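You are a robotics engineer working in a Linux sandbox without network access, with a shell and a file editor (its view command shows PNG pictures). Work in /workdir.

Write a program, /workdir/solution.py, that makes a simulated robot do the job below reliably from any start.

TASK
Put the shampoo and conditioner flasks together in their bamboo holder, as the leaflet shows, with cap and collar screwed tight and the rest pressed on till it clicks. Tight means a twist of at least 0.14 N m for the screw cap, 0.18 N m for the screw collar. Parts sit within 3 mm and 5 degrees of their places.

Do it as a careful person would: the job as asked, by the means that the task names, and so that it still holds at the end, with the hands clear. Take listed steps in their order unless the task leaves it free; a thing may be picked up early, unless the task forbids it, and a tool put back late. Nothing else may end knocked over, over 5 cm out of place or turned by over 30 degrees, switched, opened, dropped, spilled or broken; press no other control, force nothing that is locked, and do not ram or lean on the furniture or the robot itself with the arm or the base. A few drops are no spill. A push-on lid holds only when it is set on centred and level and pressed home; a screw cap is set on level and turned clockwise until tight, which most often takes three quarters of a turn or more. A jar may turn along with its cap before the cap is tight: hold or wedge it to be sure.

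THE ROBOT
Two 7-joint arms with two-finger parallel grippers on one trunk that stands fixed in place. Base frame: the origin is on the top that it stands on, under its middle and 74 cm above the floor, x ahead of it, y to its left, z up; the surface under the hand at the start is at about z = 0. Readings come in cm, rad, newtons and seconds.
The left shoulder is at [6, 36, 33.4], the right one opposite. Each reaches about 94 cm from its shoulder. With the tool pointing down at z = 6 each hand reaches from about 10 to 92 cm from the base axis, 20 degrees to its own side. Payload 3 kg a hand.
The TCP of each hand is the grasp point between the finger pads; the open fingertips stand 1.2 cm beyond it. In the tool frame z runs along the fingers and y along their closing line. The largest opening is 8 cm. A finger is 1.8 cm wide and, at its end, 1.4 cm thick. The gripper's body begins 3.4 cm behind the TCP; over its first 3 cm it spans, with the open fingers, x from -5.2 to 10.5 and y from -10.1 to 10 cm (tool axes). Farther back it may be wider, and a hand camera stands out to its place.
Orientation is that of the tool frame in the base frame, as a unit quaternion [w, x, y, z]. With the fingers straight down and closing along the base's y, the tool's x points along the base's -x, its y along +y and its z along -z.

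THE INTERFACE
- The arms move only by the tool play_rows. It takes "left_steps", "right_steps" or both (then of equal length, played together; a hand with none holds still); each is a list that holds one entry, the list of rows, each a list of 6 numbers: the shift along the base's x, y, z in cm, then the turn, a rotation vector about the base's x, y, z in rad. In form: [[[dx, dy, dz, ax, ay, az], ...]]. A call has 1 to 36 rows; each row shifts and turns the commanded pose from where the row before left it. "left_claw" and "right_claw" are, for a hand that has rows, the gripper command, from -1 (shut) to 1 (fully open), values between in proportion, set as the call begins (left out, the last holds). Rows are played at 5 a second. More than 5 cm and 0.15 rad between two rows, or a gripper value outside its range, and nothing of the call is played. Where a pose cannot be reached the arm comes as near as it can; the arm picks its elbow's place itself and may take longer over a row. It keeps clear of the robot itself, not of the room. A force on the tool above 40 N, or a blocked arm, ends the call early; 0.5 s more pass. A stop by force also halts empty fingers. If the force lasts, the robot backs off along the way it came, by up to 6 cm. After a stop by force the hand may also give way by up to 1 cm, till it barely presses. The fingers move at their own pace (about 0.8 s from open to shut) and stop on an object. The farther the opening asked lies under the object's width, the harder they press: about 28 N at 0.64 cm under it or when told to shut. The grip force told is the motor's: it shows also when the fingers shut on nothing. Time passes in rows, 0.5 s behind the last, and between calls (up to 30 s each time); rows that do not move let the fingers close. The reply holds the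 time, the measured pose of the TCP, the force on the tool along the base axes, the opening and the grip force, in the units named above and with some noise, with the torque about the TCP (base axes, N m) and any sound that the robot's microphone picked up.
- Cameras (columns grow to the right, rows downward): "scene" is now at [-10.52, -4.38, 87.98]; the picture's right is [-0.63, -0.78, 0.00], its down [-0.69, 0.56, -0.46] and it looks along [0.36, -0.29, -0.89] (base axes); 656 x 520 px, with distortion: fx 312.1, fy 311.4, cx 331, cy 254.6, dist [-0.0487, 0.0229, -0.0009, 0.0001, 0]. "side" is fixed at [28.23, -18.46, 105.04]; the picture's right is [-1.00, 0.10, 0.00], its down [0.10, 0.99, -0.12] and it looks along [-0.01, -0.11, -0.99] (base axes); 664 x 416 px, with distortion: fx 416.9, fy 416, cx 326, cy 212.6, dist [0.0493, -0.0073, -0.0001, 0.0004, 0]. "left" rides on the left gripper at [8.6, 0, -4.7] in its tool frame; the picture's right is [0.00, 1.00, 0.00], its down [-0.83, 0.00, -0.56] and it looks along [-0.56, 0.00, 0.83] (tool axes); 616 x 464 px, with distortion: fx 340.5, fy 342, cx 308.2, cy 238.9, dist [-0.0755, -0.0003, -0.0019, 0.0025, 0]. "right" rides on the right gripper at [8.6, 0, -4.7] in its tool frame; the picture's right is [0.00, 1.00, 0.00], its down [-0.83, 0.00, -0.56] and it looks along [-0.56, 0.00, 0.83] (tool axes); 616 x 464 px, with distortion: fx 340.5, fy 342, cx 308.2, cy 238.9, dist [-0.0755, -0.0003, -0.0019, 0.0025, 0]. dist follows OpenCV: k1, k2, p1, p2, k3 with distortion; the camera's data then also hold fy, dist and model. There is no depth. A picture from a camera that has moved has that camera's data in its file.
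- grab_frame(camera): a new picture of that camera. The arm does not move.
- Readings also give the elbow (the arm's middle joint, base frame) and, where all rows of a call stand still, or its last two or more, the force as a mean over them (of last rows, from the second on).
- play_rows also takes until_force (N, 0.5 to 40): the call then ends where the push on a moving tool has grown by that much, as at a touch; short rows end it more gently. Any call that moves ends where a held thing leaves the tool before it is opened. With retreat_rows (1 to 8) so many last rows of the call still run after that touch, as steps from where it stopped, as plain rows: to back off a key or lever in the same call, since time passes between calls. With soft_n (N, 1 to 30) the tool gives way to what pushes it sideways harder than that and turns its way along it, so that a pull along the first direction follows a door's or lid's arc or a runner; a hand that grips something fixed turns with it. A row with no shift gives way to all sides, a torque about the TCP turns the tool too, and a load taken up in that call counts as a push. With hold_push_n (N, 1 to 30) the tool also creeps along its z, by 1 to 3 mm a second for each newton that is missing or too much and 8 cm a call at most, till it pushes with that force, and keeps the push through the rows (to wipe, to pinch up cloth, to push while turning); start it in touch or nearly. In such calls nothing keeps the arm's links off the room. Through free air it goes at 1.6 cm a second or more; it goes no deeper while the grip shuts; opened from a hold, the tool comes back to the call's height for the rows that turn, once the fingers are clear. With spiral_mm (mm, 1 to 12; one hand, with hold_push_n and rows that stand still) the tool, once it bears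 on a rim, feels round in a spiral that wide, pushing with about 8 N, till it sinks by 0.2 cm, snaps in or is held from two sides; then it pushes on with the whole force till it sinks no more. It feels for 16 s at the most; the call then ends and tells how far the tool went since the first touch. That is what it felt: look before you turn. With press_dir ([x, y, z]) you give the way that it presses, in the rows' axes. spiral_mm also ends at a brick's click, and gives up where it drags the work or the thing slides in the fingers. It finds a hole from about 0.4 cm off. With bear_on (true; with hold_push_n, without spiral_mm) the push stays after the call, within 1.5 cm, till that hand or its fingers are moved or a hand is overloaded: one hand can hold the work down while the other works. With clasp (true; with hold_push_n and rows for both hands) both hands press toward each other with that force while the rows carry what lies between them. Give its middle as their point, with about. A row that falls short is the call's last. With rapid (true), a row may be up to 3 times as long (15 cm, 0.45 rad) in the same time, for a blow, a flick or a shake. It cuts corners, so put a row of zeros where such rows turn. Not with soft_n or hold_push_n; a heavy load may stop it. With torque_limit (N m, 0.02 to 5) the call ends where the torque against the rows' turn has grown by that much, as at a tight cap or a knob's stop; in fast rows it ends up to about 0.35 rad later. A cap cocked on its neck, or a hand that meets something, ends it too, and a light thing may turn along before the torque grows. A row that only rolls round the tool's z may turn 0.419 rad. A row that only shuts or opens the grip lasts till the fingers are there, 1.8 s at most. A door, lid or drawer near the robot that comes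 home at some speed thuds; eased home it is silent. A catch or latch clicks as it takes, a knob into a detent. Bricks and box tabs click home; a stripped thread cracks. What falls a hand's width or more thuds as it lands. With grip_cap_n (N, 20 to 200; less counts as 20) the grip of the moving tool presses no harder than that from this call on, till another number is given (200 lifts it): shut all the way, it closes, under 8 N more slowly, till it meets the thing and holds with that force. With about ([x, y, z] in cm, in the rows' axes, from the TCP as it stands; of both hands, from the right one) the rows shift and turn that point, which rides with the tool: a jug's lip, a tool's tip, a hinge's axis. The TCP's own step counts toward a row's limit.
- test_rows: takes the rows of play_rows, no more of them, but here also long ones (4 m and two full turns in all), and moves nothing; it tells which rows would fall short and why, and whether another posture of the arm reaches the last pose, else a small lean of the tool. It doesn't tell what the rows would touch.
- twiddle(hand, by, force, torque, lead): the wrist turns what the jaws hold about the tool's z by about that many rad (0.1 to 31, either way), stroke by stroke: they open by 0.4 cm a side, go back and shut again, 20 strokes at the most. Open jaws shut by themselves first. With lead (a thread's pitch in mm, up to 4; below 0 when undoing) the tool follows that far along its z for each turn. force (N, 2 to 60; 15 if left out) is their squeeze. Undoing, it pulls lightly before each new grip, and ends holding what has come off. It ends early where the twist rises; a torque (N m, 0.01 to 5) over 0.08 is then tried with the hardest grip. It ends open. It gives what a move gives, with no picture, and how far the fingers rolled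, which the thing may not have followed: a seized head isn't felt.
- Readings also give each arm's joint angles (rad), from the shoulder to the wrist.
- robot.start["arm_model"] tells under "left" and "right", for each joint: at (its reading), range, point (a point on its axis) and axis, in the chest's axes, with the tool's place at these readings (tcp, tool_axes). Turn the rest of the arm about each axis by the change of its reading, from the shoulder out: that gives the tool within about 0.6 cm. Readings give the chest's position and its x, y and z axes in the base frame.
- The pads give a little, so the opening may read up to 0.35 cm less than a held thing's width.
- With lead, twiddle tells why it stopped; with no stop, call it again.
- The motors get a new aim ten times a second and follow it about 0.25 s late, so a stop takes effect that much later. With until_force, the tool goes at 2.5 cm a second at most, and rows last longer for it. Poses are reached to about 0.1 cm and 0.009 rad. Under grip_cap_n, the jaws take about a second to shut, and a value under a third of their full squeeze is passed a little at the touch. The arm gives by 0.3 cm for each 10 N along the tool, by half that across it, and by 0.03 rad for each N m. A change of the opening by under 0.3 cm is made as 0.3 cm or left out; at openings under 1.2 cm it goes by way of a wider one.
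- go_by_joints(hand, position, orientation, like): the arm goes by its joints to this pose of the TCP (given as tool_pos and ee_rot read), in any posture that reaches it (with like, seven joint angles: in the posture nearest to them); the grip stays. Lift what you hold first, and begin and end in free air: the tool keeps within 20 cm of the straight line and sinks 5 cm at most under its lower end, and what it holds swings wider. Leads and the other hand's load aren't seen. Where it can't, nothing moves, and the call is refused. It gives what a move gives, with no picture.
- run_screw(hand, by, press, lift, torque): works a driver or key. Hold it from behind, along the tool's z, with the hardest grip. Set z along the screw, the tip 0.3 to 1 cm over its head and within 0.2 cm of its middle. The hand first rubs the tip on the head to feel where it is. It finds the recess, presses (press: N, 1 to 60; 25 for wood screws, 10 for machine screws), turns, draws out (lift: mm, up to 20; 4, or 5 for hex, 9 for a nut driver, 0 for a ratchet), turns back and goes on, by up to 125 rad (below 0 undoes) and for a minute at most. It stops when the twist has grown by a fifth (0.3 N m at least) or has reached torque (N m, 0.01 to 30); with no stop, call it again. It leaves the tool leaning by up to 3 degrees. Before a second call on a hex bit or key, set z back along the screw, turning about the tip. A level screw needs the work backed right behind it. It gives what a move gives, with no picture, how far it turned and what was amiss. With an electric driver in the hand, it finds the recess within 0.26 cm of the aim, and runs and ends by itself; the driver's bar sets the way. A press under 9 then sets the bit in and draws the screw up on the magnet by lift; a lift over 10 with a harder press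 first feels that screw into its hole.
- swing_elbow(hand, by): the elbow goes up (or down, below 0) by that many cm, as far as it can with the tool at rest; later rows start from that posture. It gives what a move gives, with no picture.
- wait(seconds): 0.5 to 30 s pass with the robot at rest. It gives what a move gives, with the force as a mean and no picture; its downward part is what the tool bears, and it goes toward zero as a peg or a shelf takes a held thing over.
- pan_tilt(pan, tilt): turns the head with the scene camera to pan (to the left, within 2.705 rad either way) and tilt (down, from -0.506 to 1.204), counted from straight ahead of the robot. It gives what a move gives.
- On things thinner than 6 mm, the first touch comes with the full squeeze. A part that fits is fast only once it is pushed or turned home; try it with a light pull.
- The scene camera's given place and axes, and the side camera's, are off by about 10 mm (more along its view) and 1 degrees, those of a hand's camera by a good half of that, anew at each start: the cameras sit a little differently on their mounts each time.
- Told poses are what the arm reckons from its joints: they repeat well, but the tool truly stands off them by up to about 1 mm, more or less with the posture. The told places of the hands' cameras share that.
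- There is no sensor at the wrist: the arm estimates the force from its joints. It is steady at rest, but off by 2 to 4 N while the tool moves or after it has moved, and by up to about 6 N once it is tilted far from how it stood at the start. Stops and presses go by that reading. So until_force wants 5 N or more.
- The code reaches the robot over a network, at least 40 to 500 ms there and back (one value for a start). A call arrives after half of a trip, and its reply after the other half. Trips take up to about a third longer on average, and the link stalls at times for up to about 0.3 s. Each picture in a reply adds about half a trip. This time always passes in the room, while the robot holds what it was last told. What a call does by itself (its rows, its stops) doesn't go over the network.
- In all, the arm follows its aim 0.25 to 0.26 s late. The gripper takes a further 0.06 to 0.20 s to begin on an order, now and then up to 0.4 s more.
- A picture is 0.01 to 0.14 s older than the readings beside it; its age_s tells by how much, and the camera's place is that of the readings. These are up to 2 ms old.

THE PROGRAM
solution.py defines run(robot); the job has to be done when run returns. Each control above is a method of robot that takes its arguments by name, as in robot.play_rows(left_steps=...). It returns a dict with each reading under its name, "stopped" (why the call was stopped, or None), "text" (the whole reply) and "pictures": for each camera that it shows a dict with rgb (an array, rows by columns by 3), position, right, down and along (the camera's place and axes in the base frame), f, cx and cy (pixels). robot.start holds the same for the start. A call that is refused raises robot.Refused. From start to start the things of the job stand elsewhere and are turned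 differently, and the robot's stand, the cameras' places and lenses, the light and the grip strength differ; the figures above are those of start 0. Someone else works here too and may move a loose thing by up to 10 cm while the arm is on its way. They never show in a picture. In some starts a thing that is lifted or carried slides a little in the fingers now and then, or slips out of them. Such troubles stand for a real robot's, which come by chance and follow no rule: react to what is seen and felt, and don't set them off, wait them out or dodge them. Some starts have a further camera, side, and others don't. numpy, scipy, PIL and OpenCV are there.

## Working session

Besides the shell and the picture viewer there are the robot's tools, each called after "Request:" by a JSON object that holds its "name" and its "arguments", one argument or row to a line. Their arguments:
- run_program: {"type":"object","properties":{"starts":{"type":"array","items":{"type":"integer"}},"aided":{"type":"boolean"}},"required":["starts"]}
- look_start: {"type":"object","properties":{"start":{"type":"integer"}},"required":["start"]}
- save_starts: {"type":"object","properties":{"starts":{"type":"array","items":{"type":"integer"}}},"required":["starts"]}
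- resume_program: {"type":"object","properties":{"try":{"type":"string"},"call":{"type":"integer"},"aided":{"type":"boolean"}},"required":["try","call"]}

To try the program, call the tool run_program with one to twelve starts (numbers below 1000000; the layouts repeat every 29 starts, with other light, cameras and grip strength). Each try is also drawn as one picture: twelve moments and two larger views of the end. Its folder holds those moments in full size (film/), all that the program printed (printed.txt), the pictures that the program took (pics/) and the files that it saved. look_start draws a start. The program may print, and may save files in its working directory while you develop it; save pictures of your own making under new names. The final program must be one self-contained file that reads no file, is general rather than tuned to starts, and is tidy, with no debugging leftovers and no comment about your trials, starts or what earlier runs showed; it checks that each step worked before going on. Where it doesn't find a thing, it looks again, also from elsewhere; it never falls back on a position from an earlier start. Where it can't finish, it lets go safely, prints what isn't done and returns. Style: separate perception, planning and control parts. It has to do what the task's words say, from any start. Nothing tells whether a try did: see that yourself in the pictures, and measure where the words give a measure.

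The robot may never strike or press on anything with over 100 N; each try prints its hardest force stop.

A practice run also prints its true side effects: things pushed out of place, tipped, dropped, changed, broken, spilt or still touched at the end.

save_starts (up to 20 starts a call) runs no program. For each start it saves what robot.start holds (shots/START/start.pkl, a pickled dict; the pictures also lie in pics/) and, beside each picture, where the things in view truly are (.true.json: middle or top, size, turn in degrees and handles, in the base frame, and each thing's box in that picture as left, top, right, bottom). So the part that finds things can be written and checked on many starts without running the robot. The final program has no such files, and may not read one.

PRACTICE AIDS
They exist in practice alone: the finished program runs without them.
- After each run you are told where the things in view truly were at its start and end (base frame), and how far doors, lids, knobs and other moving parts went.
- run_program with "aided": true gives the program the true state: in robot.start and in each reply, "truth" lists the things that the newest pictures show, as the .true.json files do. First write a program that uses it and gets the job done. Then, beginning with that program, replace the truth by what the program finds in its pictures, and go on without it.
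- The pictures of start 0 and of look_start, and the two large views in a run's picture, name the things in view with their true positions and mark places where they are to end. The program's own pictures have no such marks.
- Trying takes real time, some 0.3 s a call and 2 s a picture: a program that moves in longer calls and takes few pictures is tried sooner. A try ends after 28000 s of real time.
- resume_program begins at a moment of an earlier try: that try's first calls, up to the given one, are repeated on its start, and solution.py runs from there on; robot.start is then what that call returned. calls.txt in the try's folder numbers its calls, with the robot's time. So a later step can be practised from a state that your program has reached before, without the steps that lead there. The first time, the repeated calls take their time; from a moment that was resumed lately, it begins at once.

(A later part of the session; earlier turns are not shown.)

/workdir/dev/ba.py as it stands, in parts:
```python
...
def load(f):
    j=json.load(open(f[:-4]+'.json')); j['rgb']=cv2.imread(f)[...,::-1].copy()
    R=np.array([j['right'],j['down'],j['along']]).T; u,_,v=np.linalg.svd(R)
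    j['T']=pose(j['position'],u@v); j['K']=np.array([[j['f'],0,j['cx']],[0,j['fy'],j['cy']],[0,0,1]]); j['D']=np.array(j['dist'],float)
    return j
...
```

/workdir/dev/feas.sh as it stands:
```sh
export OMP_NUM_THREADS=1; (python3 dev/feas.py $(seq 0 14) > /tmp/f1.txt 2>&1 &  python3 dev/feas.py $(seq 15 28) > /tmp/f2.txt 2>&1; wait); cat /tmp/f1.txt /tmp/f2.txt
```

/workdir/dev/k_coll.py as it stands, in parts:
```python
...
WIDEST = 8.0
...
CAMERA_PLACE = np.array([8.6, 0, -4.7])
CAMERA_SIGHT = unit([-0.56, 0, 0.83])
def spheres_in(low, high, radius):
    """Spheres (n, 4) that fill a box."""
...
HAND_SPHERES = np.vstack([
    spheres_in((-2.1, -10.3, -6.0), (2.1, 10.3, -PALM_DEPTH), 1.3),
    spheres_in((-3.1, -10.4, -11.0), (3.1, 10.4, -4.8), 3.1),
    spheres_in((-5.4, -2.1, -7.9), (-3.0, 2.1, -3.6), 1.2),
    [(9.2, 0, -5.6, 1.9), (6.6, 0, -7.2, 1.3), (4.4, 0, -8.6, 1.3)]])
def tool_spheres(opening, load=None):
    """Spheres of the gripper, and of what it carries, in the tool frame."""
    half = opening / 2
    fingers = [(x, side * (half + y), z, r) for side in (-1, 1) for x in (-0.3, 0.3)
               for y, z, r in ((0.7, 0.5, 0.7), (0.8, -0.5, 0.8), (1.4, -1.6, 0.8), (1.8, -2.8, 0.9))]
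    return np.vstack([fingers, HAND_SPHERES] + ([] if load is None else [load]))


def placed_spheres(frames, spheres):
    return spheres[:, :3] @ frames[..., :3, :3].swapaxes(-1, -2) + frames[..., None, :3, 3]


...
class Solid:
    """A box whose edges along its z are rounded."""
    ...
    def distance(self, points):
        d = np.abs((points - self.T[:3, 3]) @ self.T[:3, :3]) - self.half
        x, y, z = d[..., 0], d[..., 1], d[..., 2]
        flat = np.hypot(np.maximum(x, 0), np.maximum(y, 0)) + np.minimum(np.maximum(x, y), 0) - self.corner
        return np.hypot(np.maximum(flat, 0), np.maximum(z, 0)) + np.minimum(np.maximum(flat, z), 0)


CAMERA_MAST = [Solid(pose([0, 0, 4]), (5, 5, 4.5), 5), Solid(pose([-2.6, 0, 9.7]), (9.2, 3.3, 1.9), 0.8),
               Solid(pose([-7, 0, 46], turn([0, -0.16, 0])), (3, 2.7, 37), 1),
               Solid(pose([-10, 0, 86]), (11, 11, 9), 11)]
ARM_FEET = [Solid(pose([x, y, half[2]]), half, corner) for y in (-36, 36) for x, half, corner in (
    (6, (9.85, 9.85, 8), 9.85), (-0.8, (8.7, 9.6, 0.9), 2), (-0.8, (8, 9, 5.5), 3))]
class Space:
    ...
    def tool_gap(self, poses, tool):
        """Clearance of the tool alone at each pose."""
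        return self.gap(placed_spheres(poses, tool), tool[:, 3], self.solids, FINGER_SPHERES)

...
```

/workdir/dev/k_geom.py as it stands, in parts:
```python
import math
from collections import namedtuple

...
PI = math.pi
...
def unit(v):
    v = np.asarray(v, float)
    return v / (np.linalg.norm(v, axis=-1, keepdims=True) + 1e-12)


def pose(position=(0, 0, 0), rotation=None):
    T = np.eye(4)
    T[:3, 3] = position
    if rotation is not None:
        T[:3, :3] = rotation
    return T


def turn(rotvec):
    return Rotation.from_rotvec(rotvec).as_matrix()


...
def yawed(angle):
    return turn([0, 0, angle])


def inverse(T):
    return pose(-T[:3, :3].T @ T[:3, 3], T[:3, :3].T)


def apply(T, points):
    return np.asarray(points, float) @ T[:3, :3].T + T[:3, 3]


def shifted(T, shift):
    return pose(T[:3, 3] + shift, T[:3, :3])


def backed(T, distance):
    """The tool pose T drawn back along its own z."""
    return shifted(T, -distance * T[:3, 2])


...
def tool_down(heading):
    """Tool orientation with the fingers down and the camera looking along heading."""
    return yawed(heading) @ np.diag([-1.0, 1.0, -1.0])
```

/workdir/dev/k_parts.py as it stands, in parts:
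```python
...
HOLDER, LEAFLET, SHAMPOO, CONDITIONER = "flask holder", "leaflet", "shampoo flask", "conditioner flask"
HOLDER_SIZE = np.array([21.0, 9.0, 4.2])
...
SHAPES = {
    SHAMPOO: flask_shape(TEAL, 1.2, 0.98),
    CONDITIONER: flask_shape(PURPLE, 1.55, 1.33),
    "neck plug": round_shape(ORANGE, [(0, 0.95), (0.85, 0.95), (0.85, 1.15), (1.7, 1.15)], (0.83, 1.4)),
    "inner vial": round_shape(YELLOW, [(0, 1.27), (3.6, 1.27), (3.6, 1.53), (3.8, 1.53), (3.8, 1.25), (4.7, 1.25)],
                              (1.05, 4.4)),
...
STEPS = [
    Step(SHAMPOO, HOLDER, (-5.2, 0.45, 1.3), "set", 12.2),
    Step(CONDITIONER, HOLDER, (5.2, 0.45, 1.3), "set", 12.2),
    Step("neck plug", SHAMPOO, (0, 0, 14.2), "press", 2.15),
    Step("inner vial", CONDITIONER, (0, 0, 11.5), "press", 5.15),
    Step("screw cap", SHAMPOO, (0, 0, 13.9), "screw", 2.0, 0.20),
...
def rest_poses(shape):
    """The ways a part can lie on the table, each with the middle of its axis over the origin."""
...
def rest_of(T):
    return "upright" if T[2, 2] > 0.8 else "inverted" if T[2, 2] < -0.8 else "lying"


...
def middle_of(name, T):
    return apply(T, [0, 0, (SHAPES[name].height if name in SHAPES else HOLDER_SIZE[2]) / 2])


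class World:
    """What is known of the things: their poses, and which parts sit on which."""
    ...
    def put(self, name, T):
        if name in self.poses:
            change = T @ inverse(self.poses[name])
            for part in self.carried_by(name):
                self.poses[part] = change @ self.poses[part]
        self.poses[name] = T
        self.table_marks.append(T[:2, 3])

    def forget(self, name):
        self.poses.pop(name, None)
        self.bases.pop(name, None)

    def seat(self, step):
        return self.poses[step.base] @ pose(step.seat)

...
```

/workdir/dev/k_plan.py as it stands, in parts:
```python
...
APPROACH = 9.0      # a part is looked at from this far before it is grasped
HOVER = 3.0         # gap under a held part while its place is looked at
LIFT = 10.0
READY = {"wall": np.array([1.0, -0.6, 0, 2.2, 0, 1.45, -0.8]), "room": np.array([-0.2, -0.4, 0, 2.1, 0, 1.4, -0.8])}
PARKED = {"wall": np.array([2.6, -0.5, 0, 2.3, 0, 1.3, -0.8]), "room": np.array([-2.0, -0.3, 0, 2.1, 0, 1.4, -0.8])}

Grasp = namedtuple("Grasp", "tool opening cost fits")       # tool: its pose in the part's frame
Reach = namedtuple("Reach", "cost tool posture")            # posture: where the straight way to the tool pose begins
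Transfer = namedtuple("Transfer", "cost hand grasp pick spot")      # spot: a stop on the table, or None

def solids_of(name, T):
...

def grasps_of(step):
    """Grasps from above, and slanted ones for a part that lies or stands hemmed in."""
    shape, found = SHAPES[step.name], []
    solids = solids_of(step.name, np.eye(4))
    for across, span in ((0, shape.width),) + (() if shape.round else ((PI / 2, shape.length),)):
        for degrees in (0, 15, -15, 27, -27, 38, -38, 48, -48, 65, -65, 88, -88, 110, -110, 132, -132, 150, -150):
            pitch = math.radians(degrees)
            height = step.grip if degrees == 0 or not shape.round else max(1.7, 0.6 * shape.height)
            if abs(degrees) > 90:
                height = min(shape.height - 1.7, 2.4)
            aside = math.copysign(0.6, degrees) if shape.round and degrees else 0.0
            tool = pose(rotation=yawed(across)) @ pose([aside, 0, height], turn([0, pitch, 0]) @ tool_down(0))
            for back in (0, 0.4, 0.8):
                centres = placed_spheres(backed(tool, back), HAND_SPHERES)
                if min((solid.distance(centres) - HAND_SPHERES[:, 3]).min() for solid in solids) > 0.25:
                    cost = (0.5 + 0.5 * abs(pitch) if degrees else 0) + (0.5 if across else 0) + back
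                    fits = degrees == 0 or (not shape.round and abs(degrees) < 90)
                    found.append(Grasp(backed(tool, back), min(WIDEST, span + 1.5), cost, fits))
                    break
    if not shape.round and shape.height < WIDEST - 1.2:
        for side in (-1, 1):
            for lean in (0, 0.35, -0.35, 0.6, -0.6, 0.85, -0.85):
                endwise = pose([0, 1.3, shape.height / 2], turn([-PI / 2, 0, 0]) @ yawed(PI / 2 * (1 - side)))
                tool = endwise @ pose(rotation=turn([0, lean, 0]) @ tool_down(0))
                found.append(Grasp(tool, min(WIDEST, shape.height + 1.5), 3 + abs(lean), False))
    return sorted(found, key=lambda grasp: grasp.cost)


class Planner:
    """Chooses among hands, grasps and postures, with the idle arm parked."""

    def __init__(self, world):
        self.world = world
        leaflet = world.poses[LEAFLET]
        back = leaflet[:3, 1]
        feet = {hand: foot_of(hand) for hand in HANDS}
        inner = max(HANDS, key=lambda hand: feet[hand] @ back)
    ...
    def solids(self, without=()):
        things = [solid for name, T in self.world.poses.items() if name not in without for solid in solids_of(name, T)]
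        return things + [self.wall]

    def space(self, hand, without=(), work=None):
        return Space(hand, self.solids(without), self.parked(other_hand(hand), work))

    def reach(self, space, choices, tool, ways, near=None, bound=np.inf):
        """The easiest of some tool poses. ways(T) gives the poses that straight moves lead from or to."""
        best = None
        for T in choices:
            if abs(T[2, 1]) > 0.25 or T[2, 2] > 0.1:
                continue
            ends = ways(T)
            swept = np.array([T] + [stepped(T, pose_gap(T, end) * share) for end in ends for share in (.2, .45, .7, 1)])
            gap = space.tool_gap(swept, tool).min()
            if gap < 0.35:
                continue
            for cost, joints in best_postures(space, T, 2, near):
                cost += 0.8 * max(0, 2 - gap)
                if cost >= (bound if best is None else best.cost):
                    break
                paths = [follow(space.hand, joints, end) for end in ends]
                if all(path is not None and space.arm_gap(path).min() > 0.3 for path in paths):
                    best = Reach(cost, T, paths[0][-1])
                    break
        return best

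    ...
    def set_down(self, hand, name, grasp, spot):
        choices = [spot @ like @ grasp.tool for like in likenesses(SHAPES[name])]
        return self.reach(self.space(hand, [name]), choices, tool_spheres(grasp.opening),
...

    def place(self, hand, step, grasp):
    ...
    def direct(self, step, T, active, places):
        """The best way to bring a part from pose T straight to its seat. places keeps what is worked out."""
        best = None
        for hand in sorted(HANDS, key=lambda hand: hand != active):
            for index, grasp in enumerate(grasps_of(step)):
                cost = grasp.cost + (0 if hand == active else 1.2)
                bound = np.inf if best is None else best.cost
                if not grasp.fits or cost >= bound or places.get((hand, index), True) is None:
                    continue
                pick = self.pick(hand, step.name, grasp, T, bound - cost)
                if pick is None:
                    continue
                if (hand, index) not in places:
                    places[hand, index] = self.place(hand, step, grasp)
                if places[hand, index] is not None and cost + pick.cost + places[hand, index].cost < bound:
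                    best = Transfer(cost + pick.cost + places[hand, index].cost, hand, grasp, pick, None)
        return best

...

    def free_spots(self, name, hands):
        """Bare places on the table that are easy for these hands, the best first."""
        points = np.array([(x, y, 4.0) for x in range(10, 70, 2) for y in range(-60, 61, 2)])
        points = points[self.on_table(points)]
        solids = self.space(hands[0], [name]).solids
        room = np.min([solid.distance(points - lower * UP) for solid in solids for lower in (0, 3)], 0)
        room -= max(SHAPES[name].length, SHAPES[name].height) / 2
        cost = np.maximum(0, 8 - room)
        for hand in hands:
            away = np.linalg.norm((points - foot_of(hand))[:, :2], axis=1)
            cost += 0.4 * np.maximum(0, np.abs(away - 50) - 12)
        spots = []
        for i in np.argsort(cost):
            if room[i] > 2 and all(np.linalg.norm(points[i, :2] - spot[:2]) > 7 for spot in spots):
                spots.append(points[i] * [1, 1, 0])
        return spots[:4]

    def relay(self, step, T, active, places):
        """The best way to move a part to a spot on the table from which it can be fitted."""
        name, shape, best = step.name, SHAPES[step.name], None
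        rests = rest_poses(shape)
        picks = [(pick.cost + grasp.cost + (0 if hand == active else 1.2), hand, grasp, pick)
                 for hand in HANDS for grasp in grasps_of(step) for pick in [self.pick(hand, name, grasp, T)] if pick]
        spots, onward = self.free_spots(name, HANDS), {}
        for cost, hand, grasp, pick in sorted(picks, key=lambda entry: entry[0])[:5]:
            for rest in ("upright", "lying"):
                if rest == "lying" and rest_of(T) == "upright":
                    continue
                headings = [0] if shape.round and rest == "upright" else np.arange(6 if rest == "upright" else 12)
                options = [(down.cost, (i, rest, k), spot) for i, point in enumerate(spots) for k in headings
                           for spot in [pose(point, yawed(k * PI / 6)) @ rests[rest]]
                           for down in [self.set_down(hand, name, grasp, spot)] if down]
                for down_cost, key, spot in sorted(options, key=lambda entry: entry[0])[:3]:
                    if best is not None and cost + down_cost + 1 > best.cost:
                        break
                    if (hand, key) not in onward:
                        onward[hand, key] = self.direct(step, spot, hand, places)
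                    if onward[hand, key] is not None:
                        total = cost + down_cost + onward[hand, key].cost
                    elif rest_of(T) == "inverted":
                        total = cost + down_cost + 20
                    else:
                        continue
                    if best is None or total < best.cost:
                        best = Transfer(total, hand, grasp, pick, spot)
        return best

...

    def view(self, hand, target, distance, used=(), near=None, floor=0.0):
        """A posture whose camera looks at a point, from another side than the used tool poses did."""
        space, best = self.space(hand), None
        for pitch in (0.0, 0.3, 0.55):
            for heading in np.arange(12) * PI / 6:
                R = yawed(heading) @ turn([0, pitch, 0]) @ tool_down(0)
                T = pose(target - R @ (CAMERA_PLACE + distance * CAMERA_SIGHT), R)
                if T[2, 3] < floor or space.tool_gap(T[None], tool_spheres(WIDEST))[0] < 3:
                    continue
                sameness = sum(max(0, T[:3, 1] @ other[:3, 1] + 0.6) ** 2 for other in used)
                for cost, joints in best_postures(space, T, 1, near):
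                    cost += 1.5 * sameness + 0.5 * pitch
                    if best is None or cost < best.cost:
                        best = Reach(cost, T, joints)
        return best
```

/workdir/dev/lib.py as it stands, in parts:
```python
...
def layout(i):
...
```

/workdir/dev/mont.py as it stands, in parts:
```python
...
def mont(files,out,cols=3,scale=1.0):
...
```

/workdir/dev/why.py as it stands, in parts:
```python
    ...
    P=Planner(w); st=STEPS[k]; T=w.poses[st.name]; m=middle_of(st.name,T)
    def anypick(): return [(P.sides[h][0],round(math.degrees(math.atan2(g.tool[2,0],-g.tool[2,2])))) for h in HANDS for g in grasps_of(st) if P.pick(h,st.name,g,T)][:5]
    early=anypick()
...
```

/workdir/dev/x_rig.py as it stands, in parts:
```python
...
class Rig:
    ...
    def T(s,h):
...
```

```bash
cd /workdir; ls runs/011_start8/pics | grep png; cat dev/mont.py; python3 - <<'E'
import json,glob
for f in sorted(glob.glob('/workdir/runs/011_start8/pics/*.json')):
    if 'true' in f: continue
    d=json.load(open(f)); print(f[-16:],d.get('position'),d.get('along'))
E
```

```text
000_left.png
000_right.png
000_scene.png
000_side.png
001_scene.png
002_side.png
010_right.png
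014_right.png
016_right.png
026_right.png
034_right.png
037_right.png
040_right.png
043_right.png
045_right.png
048_right.png
import sys,cv2,numpy as np
def mont(files,out,cols=3,scale=1.0):
    ims=[cv2.imread(f) if isinstance(f,str) else f for f in files]
    h,w=max(i.shape[0] for i in ims),max(i.shape[1] for i in ims)
    o=[]
    for f,i in zip(files,ims):
        c=np.zeros((h,w,3),np.uint8); c[:i.shape[0],:i.shape[1]]=i
        if isinstance(f,str): cv2.putText(c,f.split('/')[-3][:11]+' '+f.split('/')[-1][:-4],(4,16),0,.55,(0,255,255),1)
        o.append(c)
    while len(o)%cols: o.append(np.zeros_like(o[0]))
    m=np.vstack([np.hstack(o[k:k+cols]) for k in range(0,len(o),cols)])
    cv2.imwrite(out,cv2.resize(m,None,fx=scale,fy=scale,interpolation=cv2.INTER_AREA))
if __name__=='__main__': mont(sys.argv[4:],sys.argv[1],int(sys.argv[2]),float(sys.argv[3]))
cs/000_left.json [38.04, 50.49, 38.09] [0.5624, 0.0008, -0.8269]
s/000_right.json [43.0, 9.97, 39.21] [0.5611, 0.0009, -0.8278]
s/000_scene.json [-9.78, 1.94, 87.59] [0.3842, 0.1199, -0.9154]
cs/000_side.json [7.43, 17.77, 97.11] [0.2366, -0.0202, -0.9714]
s/001_scene.json [-9.78, 1.95, 87.59] [0.3843, 0.1198, -0.9154]
cs/002_side.json [7.43, 17.77, 97.11] [0.2366, -0.0202, -0.9714]
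s/010_right.json [41.95, -4.16, 48.0] [-0.0013, 0.9995, -0.0315]
s/014_right.json [19.93, 15.76, 46.03] [0.9636, 0.2634, 0.0454]
s/016_right.json [25.85, 5.81, 35.98] [0.6364, 0.6354, 0.4374]
s/026_right.json [41.85, 1.85, 33.98] [0.0025, 0.8411, 0.5408]
s/034_right.json [27.91, -0.14, 22.07] [-0.8496, 0.0033, -0.5275]
s/037_right.json [12.0, 17.83, 16.02] [-0.3724, -0.8317, -0.4119]
s/040_right.json [3.94, 16.86, 18.09] [0.0011, -0.8405, -0.5418]
s/043_right.json [13.91, -0.12, 32.08] [-0.3718, 0.0013, -0.9284]
s/045_right.json [21.97, 13.8, 26.02] [-0.6108, -0.4711, -0.6364]
s/048_right.json [25.95, 5.9, 22.12] [-0.8074, -0.2168, -0.5487]
```

```bash
cd /workdir; P=runs/011_start8/pics; python3 dev/mont.py /tmp/m.png 2 1 $P/034_right.png $P/040_right.png $P/043_right.png $P/037_right.png
```

```text
(no output)
```

View /tmp/m.png

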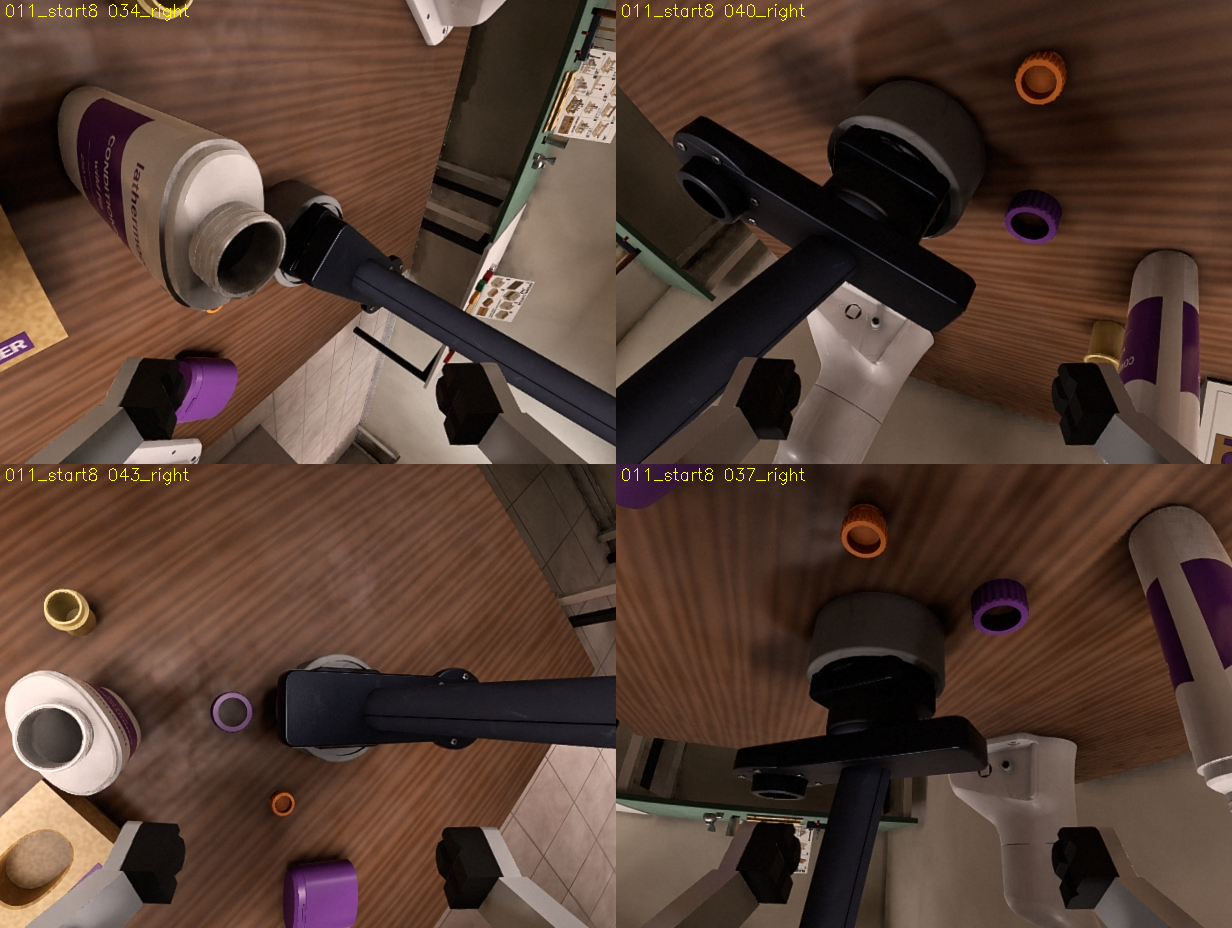

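```bash
cd /workdir; cat dev/ba.py | head -30; cat > dev/mast.py <<'E'
exec(open('/workdir/dev/lib.py').read())
sys.path.insert(0,'/workdir/dev'); from mont import mont
def cam(f):
    d=json.load(open(f[:-4]+'.json')); R=np.c_[d['right'],d['down'],d['along']]; C=pose(d['position'],R)
    tool=C@inverse(pose(CAMERA_PLACE,np.c_[[0,1,0],unit([-.83,0,-.56]),CAMERA_SIGHT]))
    C=pose(C[:3,3]+tool[:3,:3]@[0.035,-0.27,-0.51],tool[:3,:3]@turn([.007,-.007,-.011])@tool[:3,:3].T@R)
    K=np.array([[d['f'] if 'f' in d else d['fx'],0,d['cx']],[0,d['fy'],d['cy']],[0,0,1]]); return C,K,np.array(d['dist'])
def proj(c,P):
    X=apply(inverse(c[0]),P); return cv2.projectPoints(X,np.zeros(3),np.zeros(3),c[1],c[2])[0][:,0]
def box(T,h):
    s=np.array([[x,y,z] for x in(-1,1) for y in(-1,1) for z in(-1,1)])
    return [apply(T,np.linspace(a*h,b*h,8)) for a in s for b in s if (a!=b).sum()==1]
def ring(r,z): a=np.linspace(0,2*PI,40); return np.c_[r*np.cos(a),r*np.sin(a),0*a+z]
lines=eval(sys.argv[1]); ims=[]
for n,crop in (('034',(230,120)),('040',(40,60)),('043',(180,100)),('037',(90,90))):
    f=f'runs/011_start8/pics/{n}_right.png'; im=cv2.imread(f); im=(255*(im/255.)**.55).astype(np.uint8); im=cv2.resize(im,None,fx=2,fy=2); c=cam(f)
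    for L in lines: cv2.polylines(im,[(proj(c,L)*2+.5).astype(np.int32)],False,(0,255,0),1)
    ims.append(im[crop[1]*2:crop[1]*2+560,crop[0]*2:crop[0]*2+680])
mont(ims,'/tmp/m.png',2,1)
E
python3 dev/mast.py "box(pose([-2.6,0,9.7],turn([0,-0.0,0])),np.array([9.2,3.3,1.9]))+[ring(5,0),ring(5,4.5)]"
```

```text
import sys,glob,json,itertools
exec(open('dev/k_geom.py').read())
def load(f):
    j=json.load(open(f[:-4]+'.json')); j['rgb']=cv2.imread(f)[...,::-1].copy()
    R=np.array([j['right'],j['down'],j['along']]).T; u,_,v=np.linalg.svd(R)
    j['T']=pose(j['position'],u@v); j['K']=np.array([[j['f'],0,j['cx']],[0,j['fy'],j['cy']],[0,0,1]]); j['D']=np.array(j['dist'],float)
    return j
def calib(P):
    sift=cv2.SIFT_create(3000,contrastThreshold=0.015); F=[]
    for p in P:
        m=np.full(p['rgb'].shape[:2],255,np.uint8); m[335:,:190]=0; m[335:,425:]=0
        k,d=sift.detectAndCompute(cv2.cvtColor(p['rgb'],cv2.COLOR_RGB2GRAY),m)
        x=cv2.undistortPoints(np.array([a.pt for a in k])[:,None]-0.25,p['K'],p['D'])[:,0]; F.append((unit(np.c_[x,np.ones(len(x))]),d))
    M=[]
    for i,j in itertools.combinations(range(len(P)),2):
        if np.linalg.norm(P[i]['T'][:3,3]-P[j]['T'][:3,3])<4: continue
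        mm=[a for a,b in cv2.BFMatcher().knnMatch(F[i][1],F[j][1],k=2) if a.distance<0.7*b.distance]
        if len(mm)>=5: M.append((i,j,F[i][0][[a.queryIdx for a in mm]],F[j][0][[a.trainIdx for a in mm]]))
    def res(x):
        D=pose(x[:3],turn(x[3:6])); out=[]
        for i,j,a,b in M:
            A,B=P[i]['T']@D,P[j]['T']@D; ra,rb=a@A[:3,:3].T,b@B[:3,:3].T; t=unit(B[:3,3]-A[:3,3])
            out.append((np.cross(ra,rb)@t)/np.sqrt((np.cross(ra,t)**2).sum(1)+(np.cross(rb,t)**2).sum(1))*340)
        return np.concatenate(out)
    x=np.zeros(6)
    for s in (8,3,1,0.5): x=least_squares(res,x,loss='cauchy',f_scale=s).x
    r=res(x); print(len(r),(abs(r)<1.5).sum(),np.median(abs(r[abs(r)<3])),x)
    return pose(x[:3],turn(x[3:6]))
if __name__=='__main__':
    P=[load(f) for f in sorted(glob.glob(sys.argv[1]+'/pics/*_right.png'))[1:25]]
```

View /tmp/m.png

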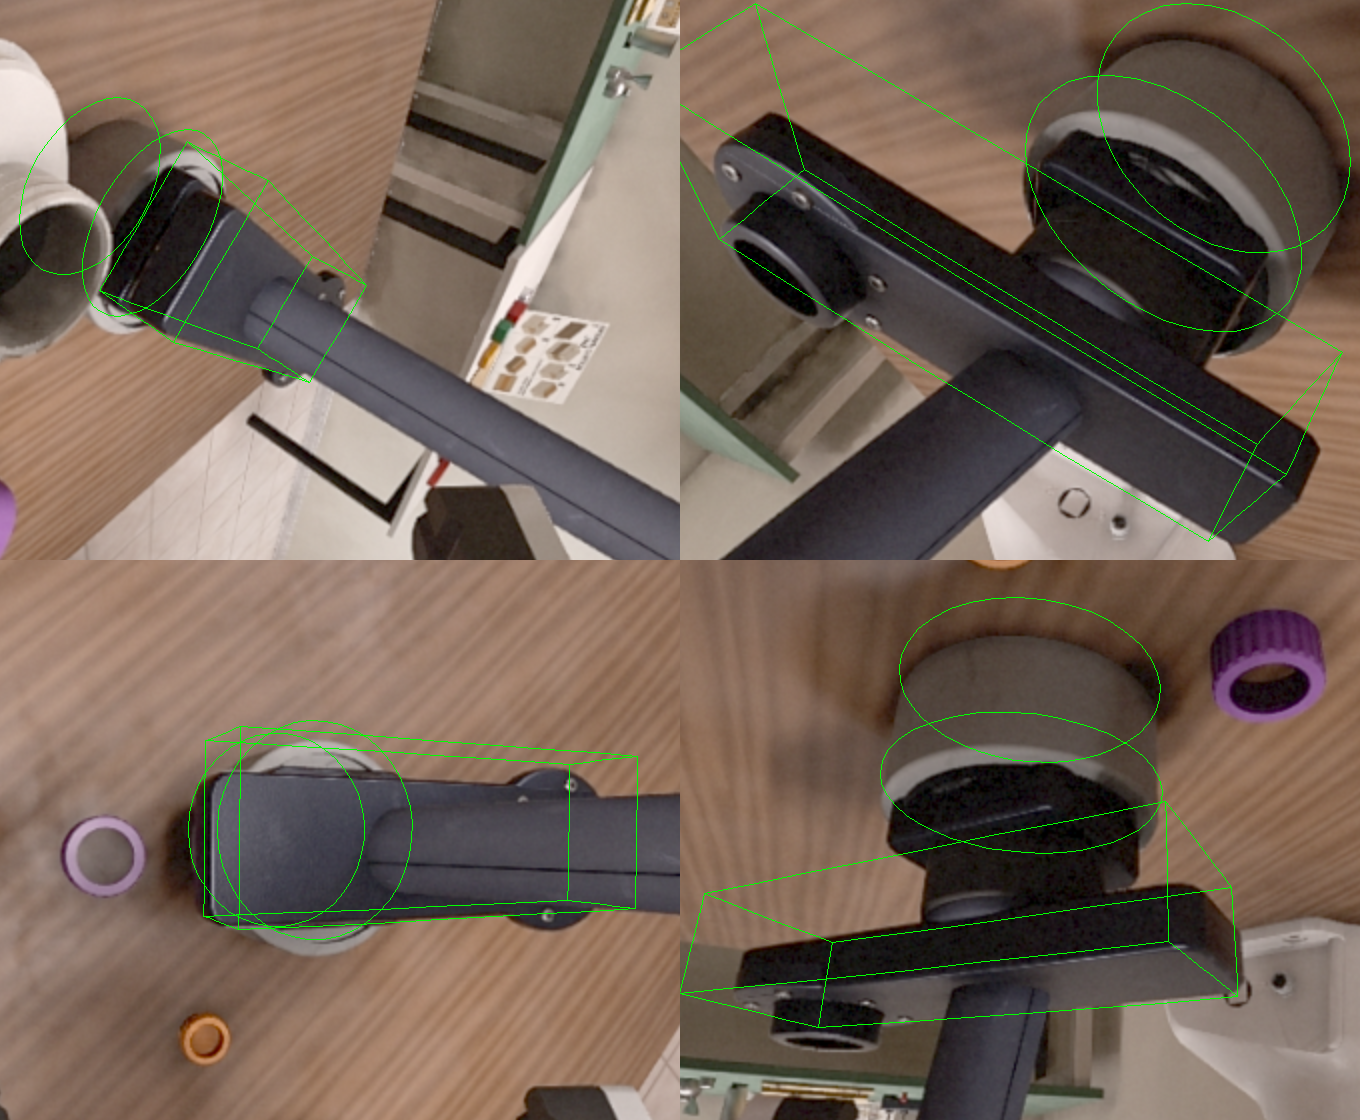

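```bash
cd /workdir; python3 - <<'E'
p='dev/mast.py'; s=open(p).read()
a=s.index("    tool=C@"); b=s.index("    K=np")
s=s[:a]+"    C=C@pose([0.035,-0.27,-0.51],turn([.007,-.007,-.011]))\n"+s[b:]
open(p,'w').write(s)
E
python3 dev/mast.py "box(pose([-2.0,0,10.6],turn([0,-0.0,0])),np.array([8.5,2.5,0.9]))+[ring(4.7,0),ring(4.7,5)]"
```

```text
(no output)
```

View /tmp/m.png

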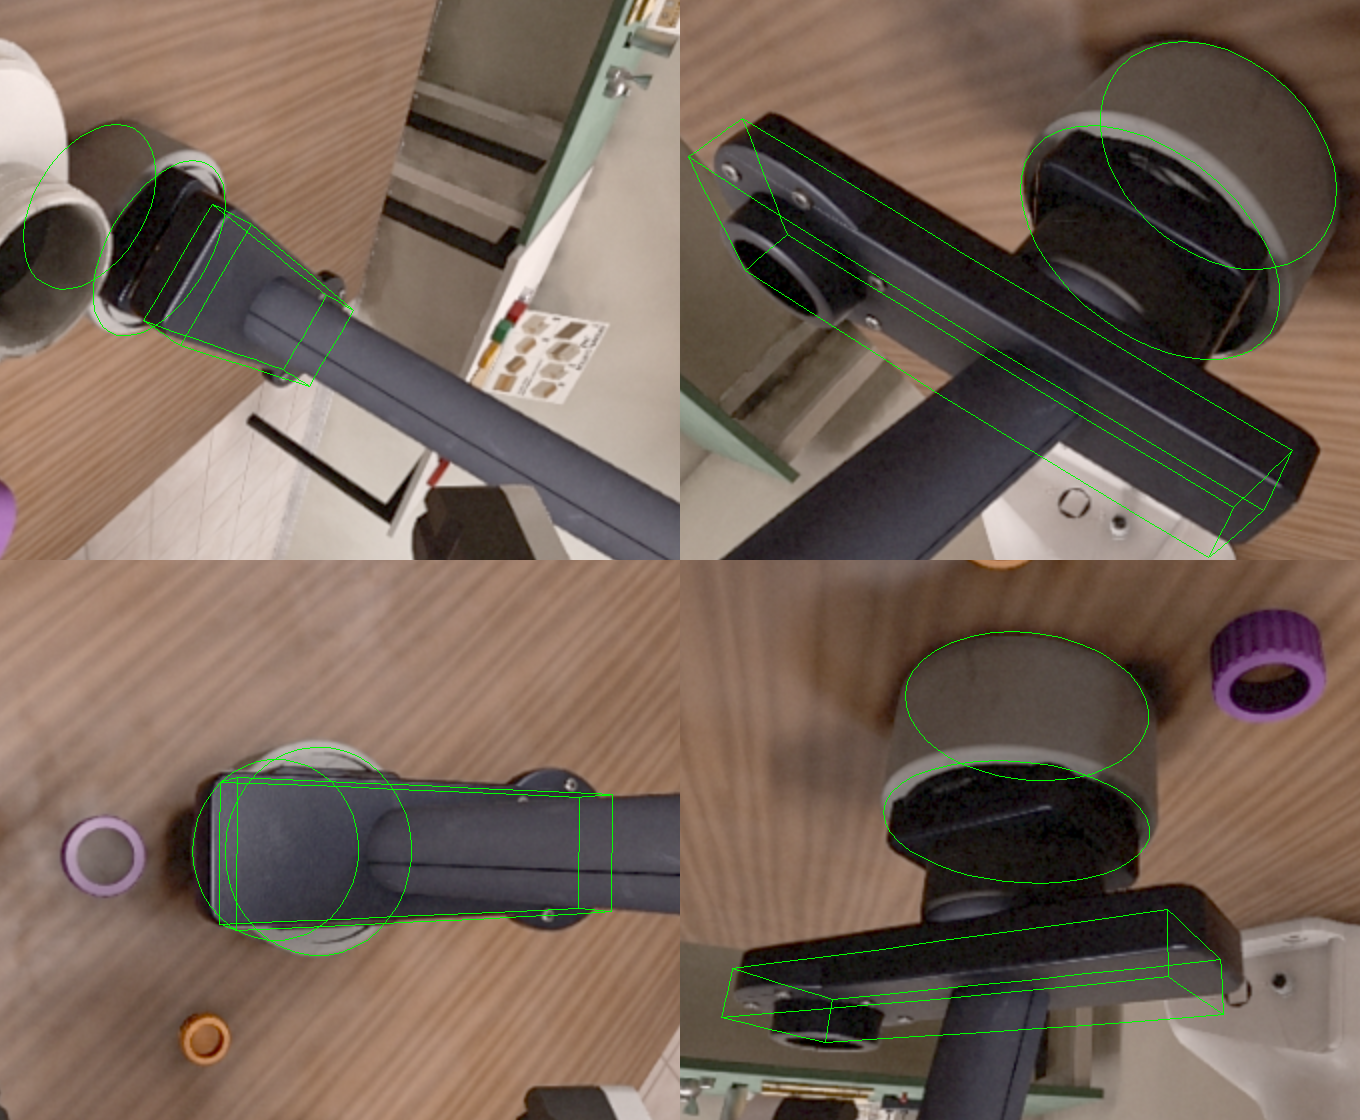

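```bash
cd /workdir; python3 - <<'E'
p='dev/k_coll.py'; s=open(p).read()
s=s.replace("[Solid(pose([0, 0, 4]), (5, 5, 4.5), 5), Solid(pose([-2.6, 0, 9.7]), (9.2, 3.3, 1.9), 0.8),","[Solid(pose([0, 0, 4]), (5, 5, 4.5), 5), Solid(pose([-1.7, 0, 9.85]), (8.7, 2.8, 1), 0.6),")
open(p,'w').write(s)
p='dev/k_plan.py'; s=open(p).read()
a=s.index('def grasps_of(step):'); b=s.index('class Planner:')
s=s[:a]+'''def grasp_at(name, tool, span, cost, fits=False):
    """The grasp at a tool pose, drawn back till the palm clears the part; a list of one, or none."""
    for back in (0, 0.4, 0.8):
        centres = placed_spheres(backed(tool, back), HAND_SPHERES)
        if min((solid.distance(centres) - HAND_SPHERES[:, 3]).min() for solid in solids_of(name, np.eye(4))) > 0.25:
            return [Grasp(backed(tool, back), span, min(WIDEST, span + 1.5), cost + back, fits)]
    return []


def fitting_grasps(step):
    """Grasps with which a part can be put on its seat: from above, and slanted for an oval one."""
    shape, found = SHAPES[step.name], []
    if shape.round:
        return grasp_at(step.name, pose([0, 0, step.grip], tool_down(0)), shape.width, 0, True)
    for across, span in ((0, shape.width), (PI / 2, shape.length)):
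        for pitch in np.radians([0, 20, -20, 35, -35, 48, -48, 65, -65, 88]):
            tool = pose([0, 0, step.grip], yawed(across) @ turn([0, pitch, 0]) @ tool_down(0))
            cost = (0.5 + 0.5 * abs(pitch) if pitch else 0) + (0.5 if across else 0)
            found += grasp_at(step.name, tool, span, cost, True)
    return sorted(found, key=lambda grasp: grasp.cost)


def table_grasps(name, rest, fine):
    """Grasps for moving a part about on the table; fine adds awkward ones for a part that is hemmed in."""
    shape, found = SHAPES[name], []
    resting = rest_poses(shape)[rest]
    if rest == "lying":
        axis = middle_of(name, resting)[2]
        holds = [(PI / 2 + half, shape.length, max(1.6, axis + 0.6), 0.5) for half in (0, PI)]
        holds += [(half, shape.height, axis + 1.3, 2.5) for half in (0, PI) if not shape.round]
    else:
        spans = [(0, shape.width)] + ([] if shape.round else [(PI / 2, shape.length)])
        depths = [(1.8, 0.5)] + ([(0.7, 2.5), (0, 3.5)] if fine and shape.round else [])
        holds = [(heading, span, max(1.7, shape.height - depth - (0 if shape.round else shape.height / 12)), cost)
                 for heading, span in spans for depth, cost in depths]
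    leans = np.radians(np.arange(-72, 73, 6) if fine else [0, 15, -15, 27, -27, 42, -42, 48])
    skews = (0, 0.14, -0.14, 0.28, -0.28) if fine and not shape.round else (0,)
    for heading, span, height, cost in holds:
        for skew in skews:
            chord = span / math.cos(skew) + 1.8 * abs(math.tan(skew))
            for lean in leans if chord < WIDEST - 0.35 else []:
                aside = min(0.6, 1.5 * abs(lean)) * np.sign(lean)
                tool = pose(rotation=yawed(heading + skew)) @ pose([aside, 0, height], turn([0, lean, 0]) @ tool_down(0))
                found += grasp_at(name, inverse(resting) @ tool, chord, cost + 0.7 * abs(lean) + 8 * abs(skew))
    return sorted(found, key=lambda grasp: grasp.cost)


'''+s[b:]
s=s.replace('Grasp = namedtuple("Grasp", "tool opening cost fits")       # tool','Grasp = namedtuple("Grasp", "tool span opening cost fits")  # tool')
s=s.replace('''        best = None
        for T in choices:
            if abs(T[2, 1]) > 0.25 or T[2, 2] > 0.1:
                continue
''','''        best, choices = None, np.array([T for T in choices if abs(T[2, 1]) < 0.25 and T[2, 2] < 0.1])
        for T in choices[space.tool_gap(choices, tool) > 0.35] if len(choices) else []:
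''')
s=s.replace("enumerate(grasps_of(step))","enumerate(fitting_grasps(step))").replace("if not grasp.fits or cost >= bound","if cost >= bound")
s=s.replace('''        picks = [(pick.cost + grasp.cost + (0 if hand == active else 1.2), hand, grasp, pick)
                 for hand in HANDS for grasp in grasps_of(step) for pick in [self.pick(hand, name, grasp, T)] if pick]
''','''        picks = self.table_picks(step, active)
''').replace("in sorted(picks, key=lambda entry: entry[0])[:5]:","in picks[:5]:")
s=s.replace('''    def relay(self''','''    def table_picks(self, step, active, enough=12):
        """Ways to pick a part up, the easiest first: (cost, hand, grasp, reach)."""
        name, T, picks = step.name, self.world.poses[step.name], []
        for fine in (False, True):
            grasps = table_grasps(name, rest_of(T), fine) + ([] if fine else fitting_grasps(step))
            for grasp in sorted(grasps, key=lambda grasp: grasp.cost):
                for hand in HANDS:
                    pick = self.pick(hand, name, grasp, T) if len(picks) < enough else None
                    if pick is not None:
                        picks.append((pick.cost + grasp.cost + (0 if hand == active else 1.2), hand, grasp, pick))
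            if picks:
                break
            enough = min(enough, 4)
        return sorted(picks, key=lambda entry: entry[0])

    def relay(self''')
open(p,'w').write(s)
p='dev/why.py'; s=open(p).read()
a=s.index('    def anypick'); b=s.index('    early=')
s=s[:a]+"    def anypick(): t0=time.time(); return [(P.sides[h][0],round(c,1),round(math.degrees(math.acos(-p.tool[2,2])))) for c,h,g,p in P.table_picks(st,'left')][:5],round(time.time()-t0,1)\n"+s[b:].replace('grasps_of','fitting_grasps')
open(p,'w').write(s)
E
OMP_NUM_THREADS=1 python3 dev/why.py 0:5 1:3 8:6 8:8 9:4 10:4 15:6 15:7 23:9 28:0| grep early | cut -c1-180
```

```text
   early ([('w', np.float64(2.5), 15), ('r', np.float64(6.1), 15)], 0.1) now ([('w', np.float64(3.2), 15), ('r', np.float64(6.7), 15)], 0.1) seat r {'wall': 67.4, 'room': 29.8} pla
   early ([('r', np.float64(5.3), 60), ('w', np.float64(5.8), 36), ('w', np.float64(6.2), 60), ('r', np.float64(7.2), 60)], 0.4) now ([('r', np.float64(5.3), 60), ('w', np.float64(
   early ([], 0.4) now ([('r', np.float64(2.8), 27), ('w', np.float64(3.9), 27)], 0.1) seat r {'room': 30.7, 'wall': 51.4} place ['wall']
   early ([('w', np.float64(6.2), 6), ('w', np.float64(7.8), 6), ('w', np.float64(8.6), 0), ('w', np.float64(8.7), 6)], 1.2) now ([('w', np.float64(6.2), 6), ('w', np.float64(7.8),
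   early ([('w', np.float64(5.7), 54), ('r', np.float64(7.0), 54)], 0.5) now ([('w', np.float64(5.7), 54), ('r', np.float64(6.9), 54)], 0.5) seat r {'wall': 73.0, 'room': 35.5} pla
   early ([('w', np.float64(3.5), 27)], 0.1) now ([('w', np.float64(3.5), 27)], 0.1) seat r {'wall': 58.2, 'room': 29.7} place ['wall']
   early ([('w', np.float64(3.1), 27)], 0.2) now ([('w', np.float64(3.1), 27)], 0.2) seat r {'wall': 58.4, 'room': 28.8} place ['wall']
   early ([('w', np.float64(4.6), 48), ('w', np.float64(5.5), 48), ('r', np.float64(7.9), 48), ('r', np.float64(9.3), 48)], 0.8) now ([], 1.5) seat r {'wall': 48.9, 'room': 29.7} p
   early ([('w', np.float64(2.3), 27)], 0.1) now ([('w', np.float64(2.6), 27)], 0.1) seat r {'wall': 60.7, 'room': 33.4} place ['wall', 'room']
   early ([], 0.4) now ([], 0.4) seat r {'wall': 61.5, 'room': 38.1} place ['wall', 'room']
```

```bash
cd /workdir; python3 - <<'E'
p='dev/k_plan.py'; s=open(p).read()
a=s.index('    def relay(self'); b=s.index('    def view(self')
s=s[:a]+'''    def relay(self, step, active, places=None):
        """The best way to move a part to a bare spot; given places, to one from which it can be fitted."""
        name, shape, best = step.name, SHAPES[step.name], None
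        rests, now = rest_poses(shape), rest_of(self.world.poses[step.name])
        spots, onward = self.free_spots(name), {}
        for cost, hand, grasp, pick in self.table_picks(step, active)[:5]:
            for rest in ("upright",) if now == "upright" else ("upright", "lying"):
                headings = [0] if shape.round and rest == "upright" else np.arange(6 if rest == "upright" else 12)
                options = [(down.cost, (i, rest, k), spot) for i, point in enumerate(spots) for k in headings
                           for spot in [pose(point, yawed(k * PI / 6)) @ rests[rest]]
                           for down in [self.set_down(hand, name, grasp, spot)] if down]
                for down_cost, key, spot in sorted(options, key=lambda entry: entry[0])[:3]:
                    total = cost + down_cost
                    if best is not None and total + 1 > best.cost:
                        break
                    if places is not None:
                        if (hand, key) not in onward:
                            onward[hand, key] = self.direct(step, spot, hand, places)
                        if onward[hand, key] is None and now != "inverted":
                            continue
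                        total += onward[hand, key].cost if onward[hand, key] else 20
                    if best is None or total < best.cost:
                        best = Transfer(total, step, hand, grasp, pick, spot)
        return best

    def make_way(self, step, active):
        """A move that brings a hemmed-in part into the open, or else a loose neighbour that is in the way."""
        relay, trial, tried = self.relay(step, active), self.after(()), []
        if relay is not None:
            return relay
        middle = middle_of(step.name, self.world.poses[step.name])
        loose = [other for other in STEPS if other != step and other.name in set(self.world.poses) - set(self.world.bases)]
        for other in sorted(loose, key=lambda other: np.linalg.norm(self.world.poses[other.name][:3, 3] - middle))[:4]:
            trial.world.forget(other.name)
            tried.append(other)
            if trial.table_picks(step, active, 1):
                return next(filter(None, (self.relay(blocker, active) for blocker in tried[::-1])), None)
        return None

    def transfer(self, step, active):
        """How to get a part on its way: straight to its seat if that is easy, else by way of the table."""
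        places = {}
        options = [self.direct(step, self.world.poses[step.name], active, places)]
        if options[0] is None or options[0].cost > 6:
            relay = self.relay(step, active, places)
            options.append(relay and relay._replace(cost=relay.cost + 1))
        best = min(filter(None, options), key=lambda option: option.cost, default=None)
        if best is None and any(self.place(hand, step, grasp) for hand in HANDS for grasp in fitting_grasps(step)):
            return self.make_way(step, active)
        return best

    def after(self, steps):
        """A planner for the state in which these steps are done."""
        planner = copy.deepcopy(self)
        for step in steps:
            planner.world.fix(step)
        return planner

    def early_move(self, active):
        """A move that frees a part which would be out of reach once the flasks stand in the holder, or None."""
        for index, step in enumerate(STEPS):
            if step.name in self.world.poses and not self.after(STEPS[:index]).table_picks(step, active, 1):
                move = self.make_way(step, active)
                if move is not None:
                    return move
        return None

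    def seats_cost(self, holder):
        """How awkward the round parts' seats are to reach with the holder at this pose."""
        planner, total = self.after(()), 0
        planner.world.put(HOLDER, holder)
        for step in STEPS:
            if SHAPES[step.name].round:
                reaches = [planner.place(hand, step, fitting_grasps(step)[0]) for hand in HANDS]
                total += min((reach.cost for reach in reaches if reach), default=OUT_OF_REACH)
            planner.world.fix(step)
        return total

    def holder_shift(self):
        """If the seats are out of reach: a hand, its reach for the web between the pockets, and a small shift."""
        holder, best = self.world.poses[HOLDER], None
        bound = self.seats_cost(holder)
        if bound < OUT_OF_REACH:
            return None
        outline = spheres_in(HOLDER_SIZE * [-0.5, -0.5, 0], HOLDER_SIZE * [0.5, 0.5, 1], 1.0)
        for heading in np.arange(12) * PI / 6:
            shift = HOLDER_SHIFT * yawed(heading)[:, 0]
            centres = apply(shifted(holder, shift), outline[:, :3])
            if min(solid.distance(centres).min() for solid in self.solids([HOLDER]) + CAMERA_MAST + ARM_FEET[1::3]) < 1.8:
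                continue
            cost = self.seats_cost(shifted(holder, shift))
            for hand in HANDS if cost < bound else ():
                reach = self.reach(self.space(hand, [HOLDER], holder[:3, 3]), [holder @ tool for tool in WEB_GRASPS],
                                   tool_spheres(WEB_OPENING), lambda tool: [
                                       backed(tool, APPROACH), shifted(tool, shift), backed(shifted(tool, shift), APPROACH)])
                if reach is not None and cost + reach.cost < bound:
                    bound, best = cost + reach.cost, (hand, reach, shift)
        return best

'''+s[b:]
s=s.replace('"Transfer", "cost hand grasp pick spot")      #','"Transfer", "cost step hand grasp pick spot")     #')
s=s.replace("places[hand, index].cost, hand, grasp, pick, None)","places[hand, index].cost, step, hand, grasp, pick, None)")
s=s.replace('''    def free_spots(self, name, hands):
        """Bare places on the table that are easy for these hands, the best first."""''','''    def free_spots(self, name):
        """Bare places on the table that are easy for both hands, the best first."""''').replace("self.space(hands[0], [name]).solids","self.solids([name]) + CAMERA_MAST + ARM_FEET").replace("        for hand in hands:\n","        for hand in HANDS:\n")
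s=s.replace('''LIFT = 10.0
''','''LIFT = 10.0
OUT_OF_REACH = 100.0
HOLDER_SHIFT = 4.0
WEB_OPENING = 5.6
WEB_GRASPS = [pose([0, 0.45, 3.4], yawed(heading) @ turn([0, lean, 0]) @ tool_down(0))
              for heading in (PI / 2, -PI / 2) for lean in (0, 0.25, -0.25)]
''')
open(p,'w').write(s)
p='dev/k_geom.py'; s=open(p).read(); s=s.replace("import math\n","import copy\nimport math\n"); open(p,'w').write(s)
p='dev/k_parts.py'; s=open(p).read()
s=s.replace('''    def forget(self''','''    def fix(self, step, T=None):
        """Notes that a step's part now sits on its base."""
        self.poses[step.name] = self.seat(step) if T is None else T
        self.bases[step.name] = step.base

    def forget(self''')
open(p,'w').write(s)
E
cat > dev/feas.py <<'E'
exec(open('/workdir/dev/lib.py').read())
for i in map(int,sys.argv[1:]):
    w=World()
    for n,T in layout(i).items(): w.put(n,T)
    P=Planner(w); active=[h for h in HANDS if P.sides[h]=='wall'][0]; out=[]; t0=time.time(); sw=rel=0
    def note(tr,j):
        a=math.degrees(math.acos(-tr.pick.tool[2,2]))
        out.append(f"{j}{'/'+str(STEPS.index(tr.step)) if j!=STEPS.index(tr.step) else ''}:{P.sides[tr.hand][0].upper()}{a:.0f}{'>' if tr.spot is not None else ''}({tr.cost:.0f})")
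    hs=P.holder_shift()
    if hs: out.append(f'SHIFT {P.sides[hs[0]]} {hs[2].round(1)}'); w.put(HOLDER,shifted(w.poses[HOLDER],hs[2]))
    for k in range(6):
        tr=P.early_move(active)
        if tr is None: break
        note(tr,'E'); w.put(tr.step.name,tr.spot); active=tr.hand; rel+=1
    for j,st in enumerate(STEPS):
        for k in range(4):
            tr=P.transfer(st,active)
            if tr is None: out.append(f'{i}:{j}NONE'); break
            sw+=tr.hand!=active; active=tr.hand
            if tr.cost>8 or tr.step!=st: note(tr,j)
            if tr.spot is None: break
            w.put(tr.step.name,tr.spot); rel+=1
        w.fix(st)
    print(i,f'{time.time()-t0:.0f}s sw{sw} rel{rel}',' '.join(out),flush=True)
E
time bash dev/feas.sh
```

```text
0 24s sw2 rel5 E/0:W0>(1) E/4:W24>(3) 8:W15>(8)
1 16s sw4 rel3 3:W36>(9)
2 38s sw3 rel1 2:3NONE 2:5NONE 2:6NONE
3 26s sw7 rel5 
4 15s sw1 rel1 
5 14s sw6 rel3 
6 27s sw6 rel4 
7 20s sw6 rel3 
8 28s sw5 rel5 
9 30s sw4 rel5 4:W54>(9)
10 18s sw8 rel3 
11 50s sw3 rel0 11:2NONE 11:3NONE 11:4NONE 11:5NONE
12 13s sw5 rel3 7:W15>(8) 8:R48>(9)
13 12s sw1 rel2 E/9:W0>(1)
14 8s sw4 rel1 
15 16s sw4 rel4 E/7:W48>(7) E/9:W0>(3)
16 10s sw6 rel1 
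17 16s sw6 rel2 
18 14s sw3 rel2 
19 12s sw4 rel2 
20 14s sw5 rel1 
21 20s sw3 rel3 
22 8s sw5 rel0 
23 13s sw6 rel2 
24 12s sw4 rel1 
25 24s sw6 rel3 
26 12s sw1 rel2 
27 15s sw7 rel2 
28 21s sw3 rel3 E/1:W20>(1) 28:0NONE
real	5m40.889s
user	8m57.782s
sys	0m6.354s
```

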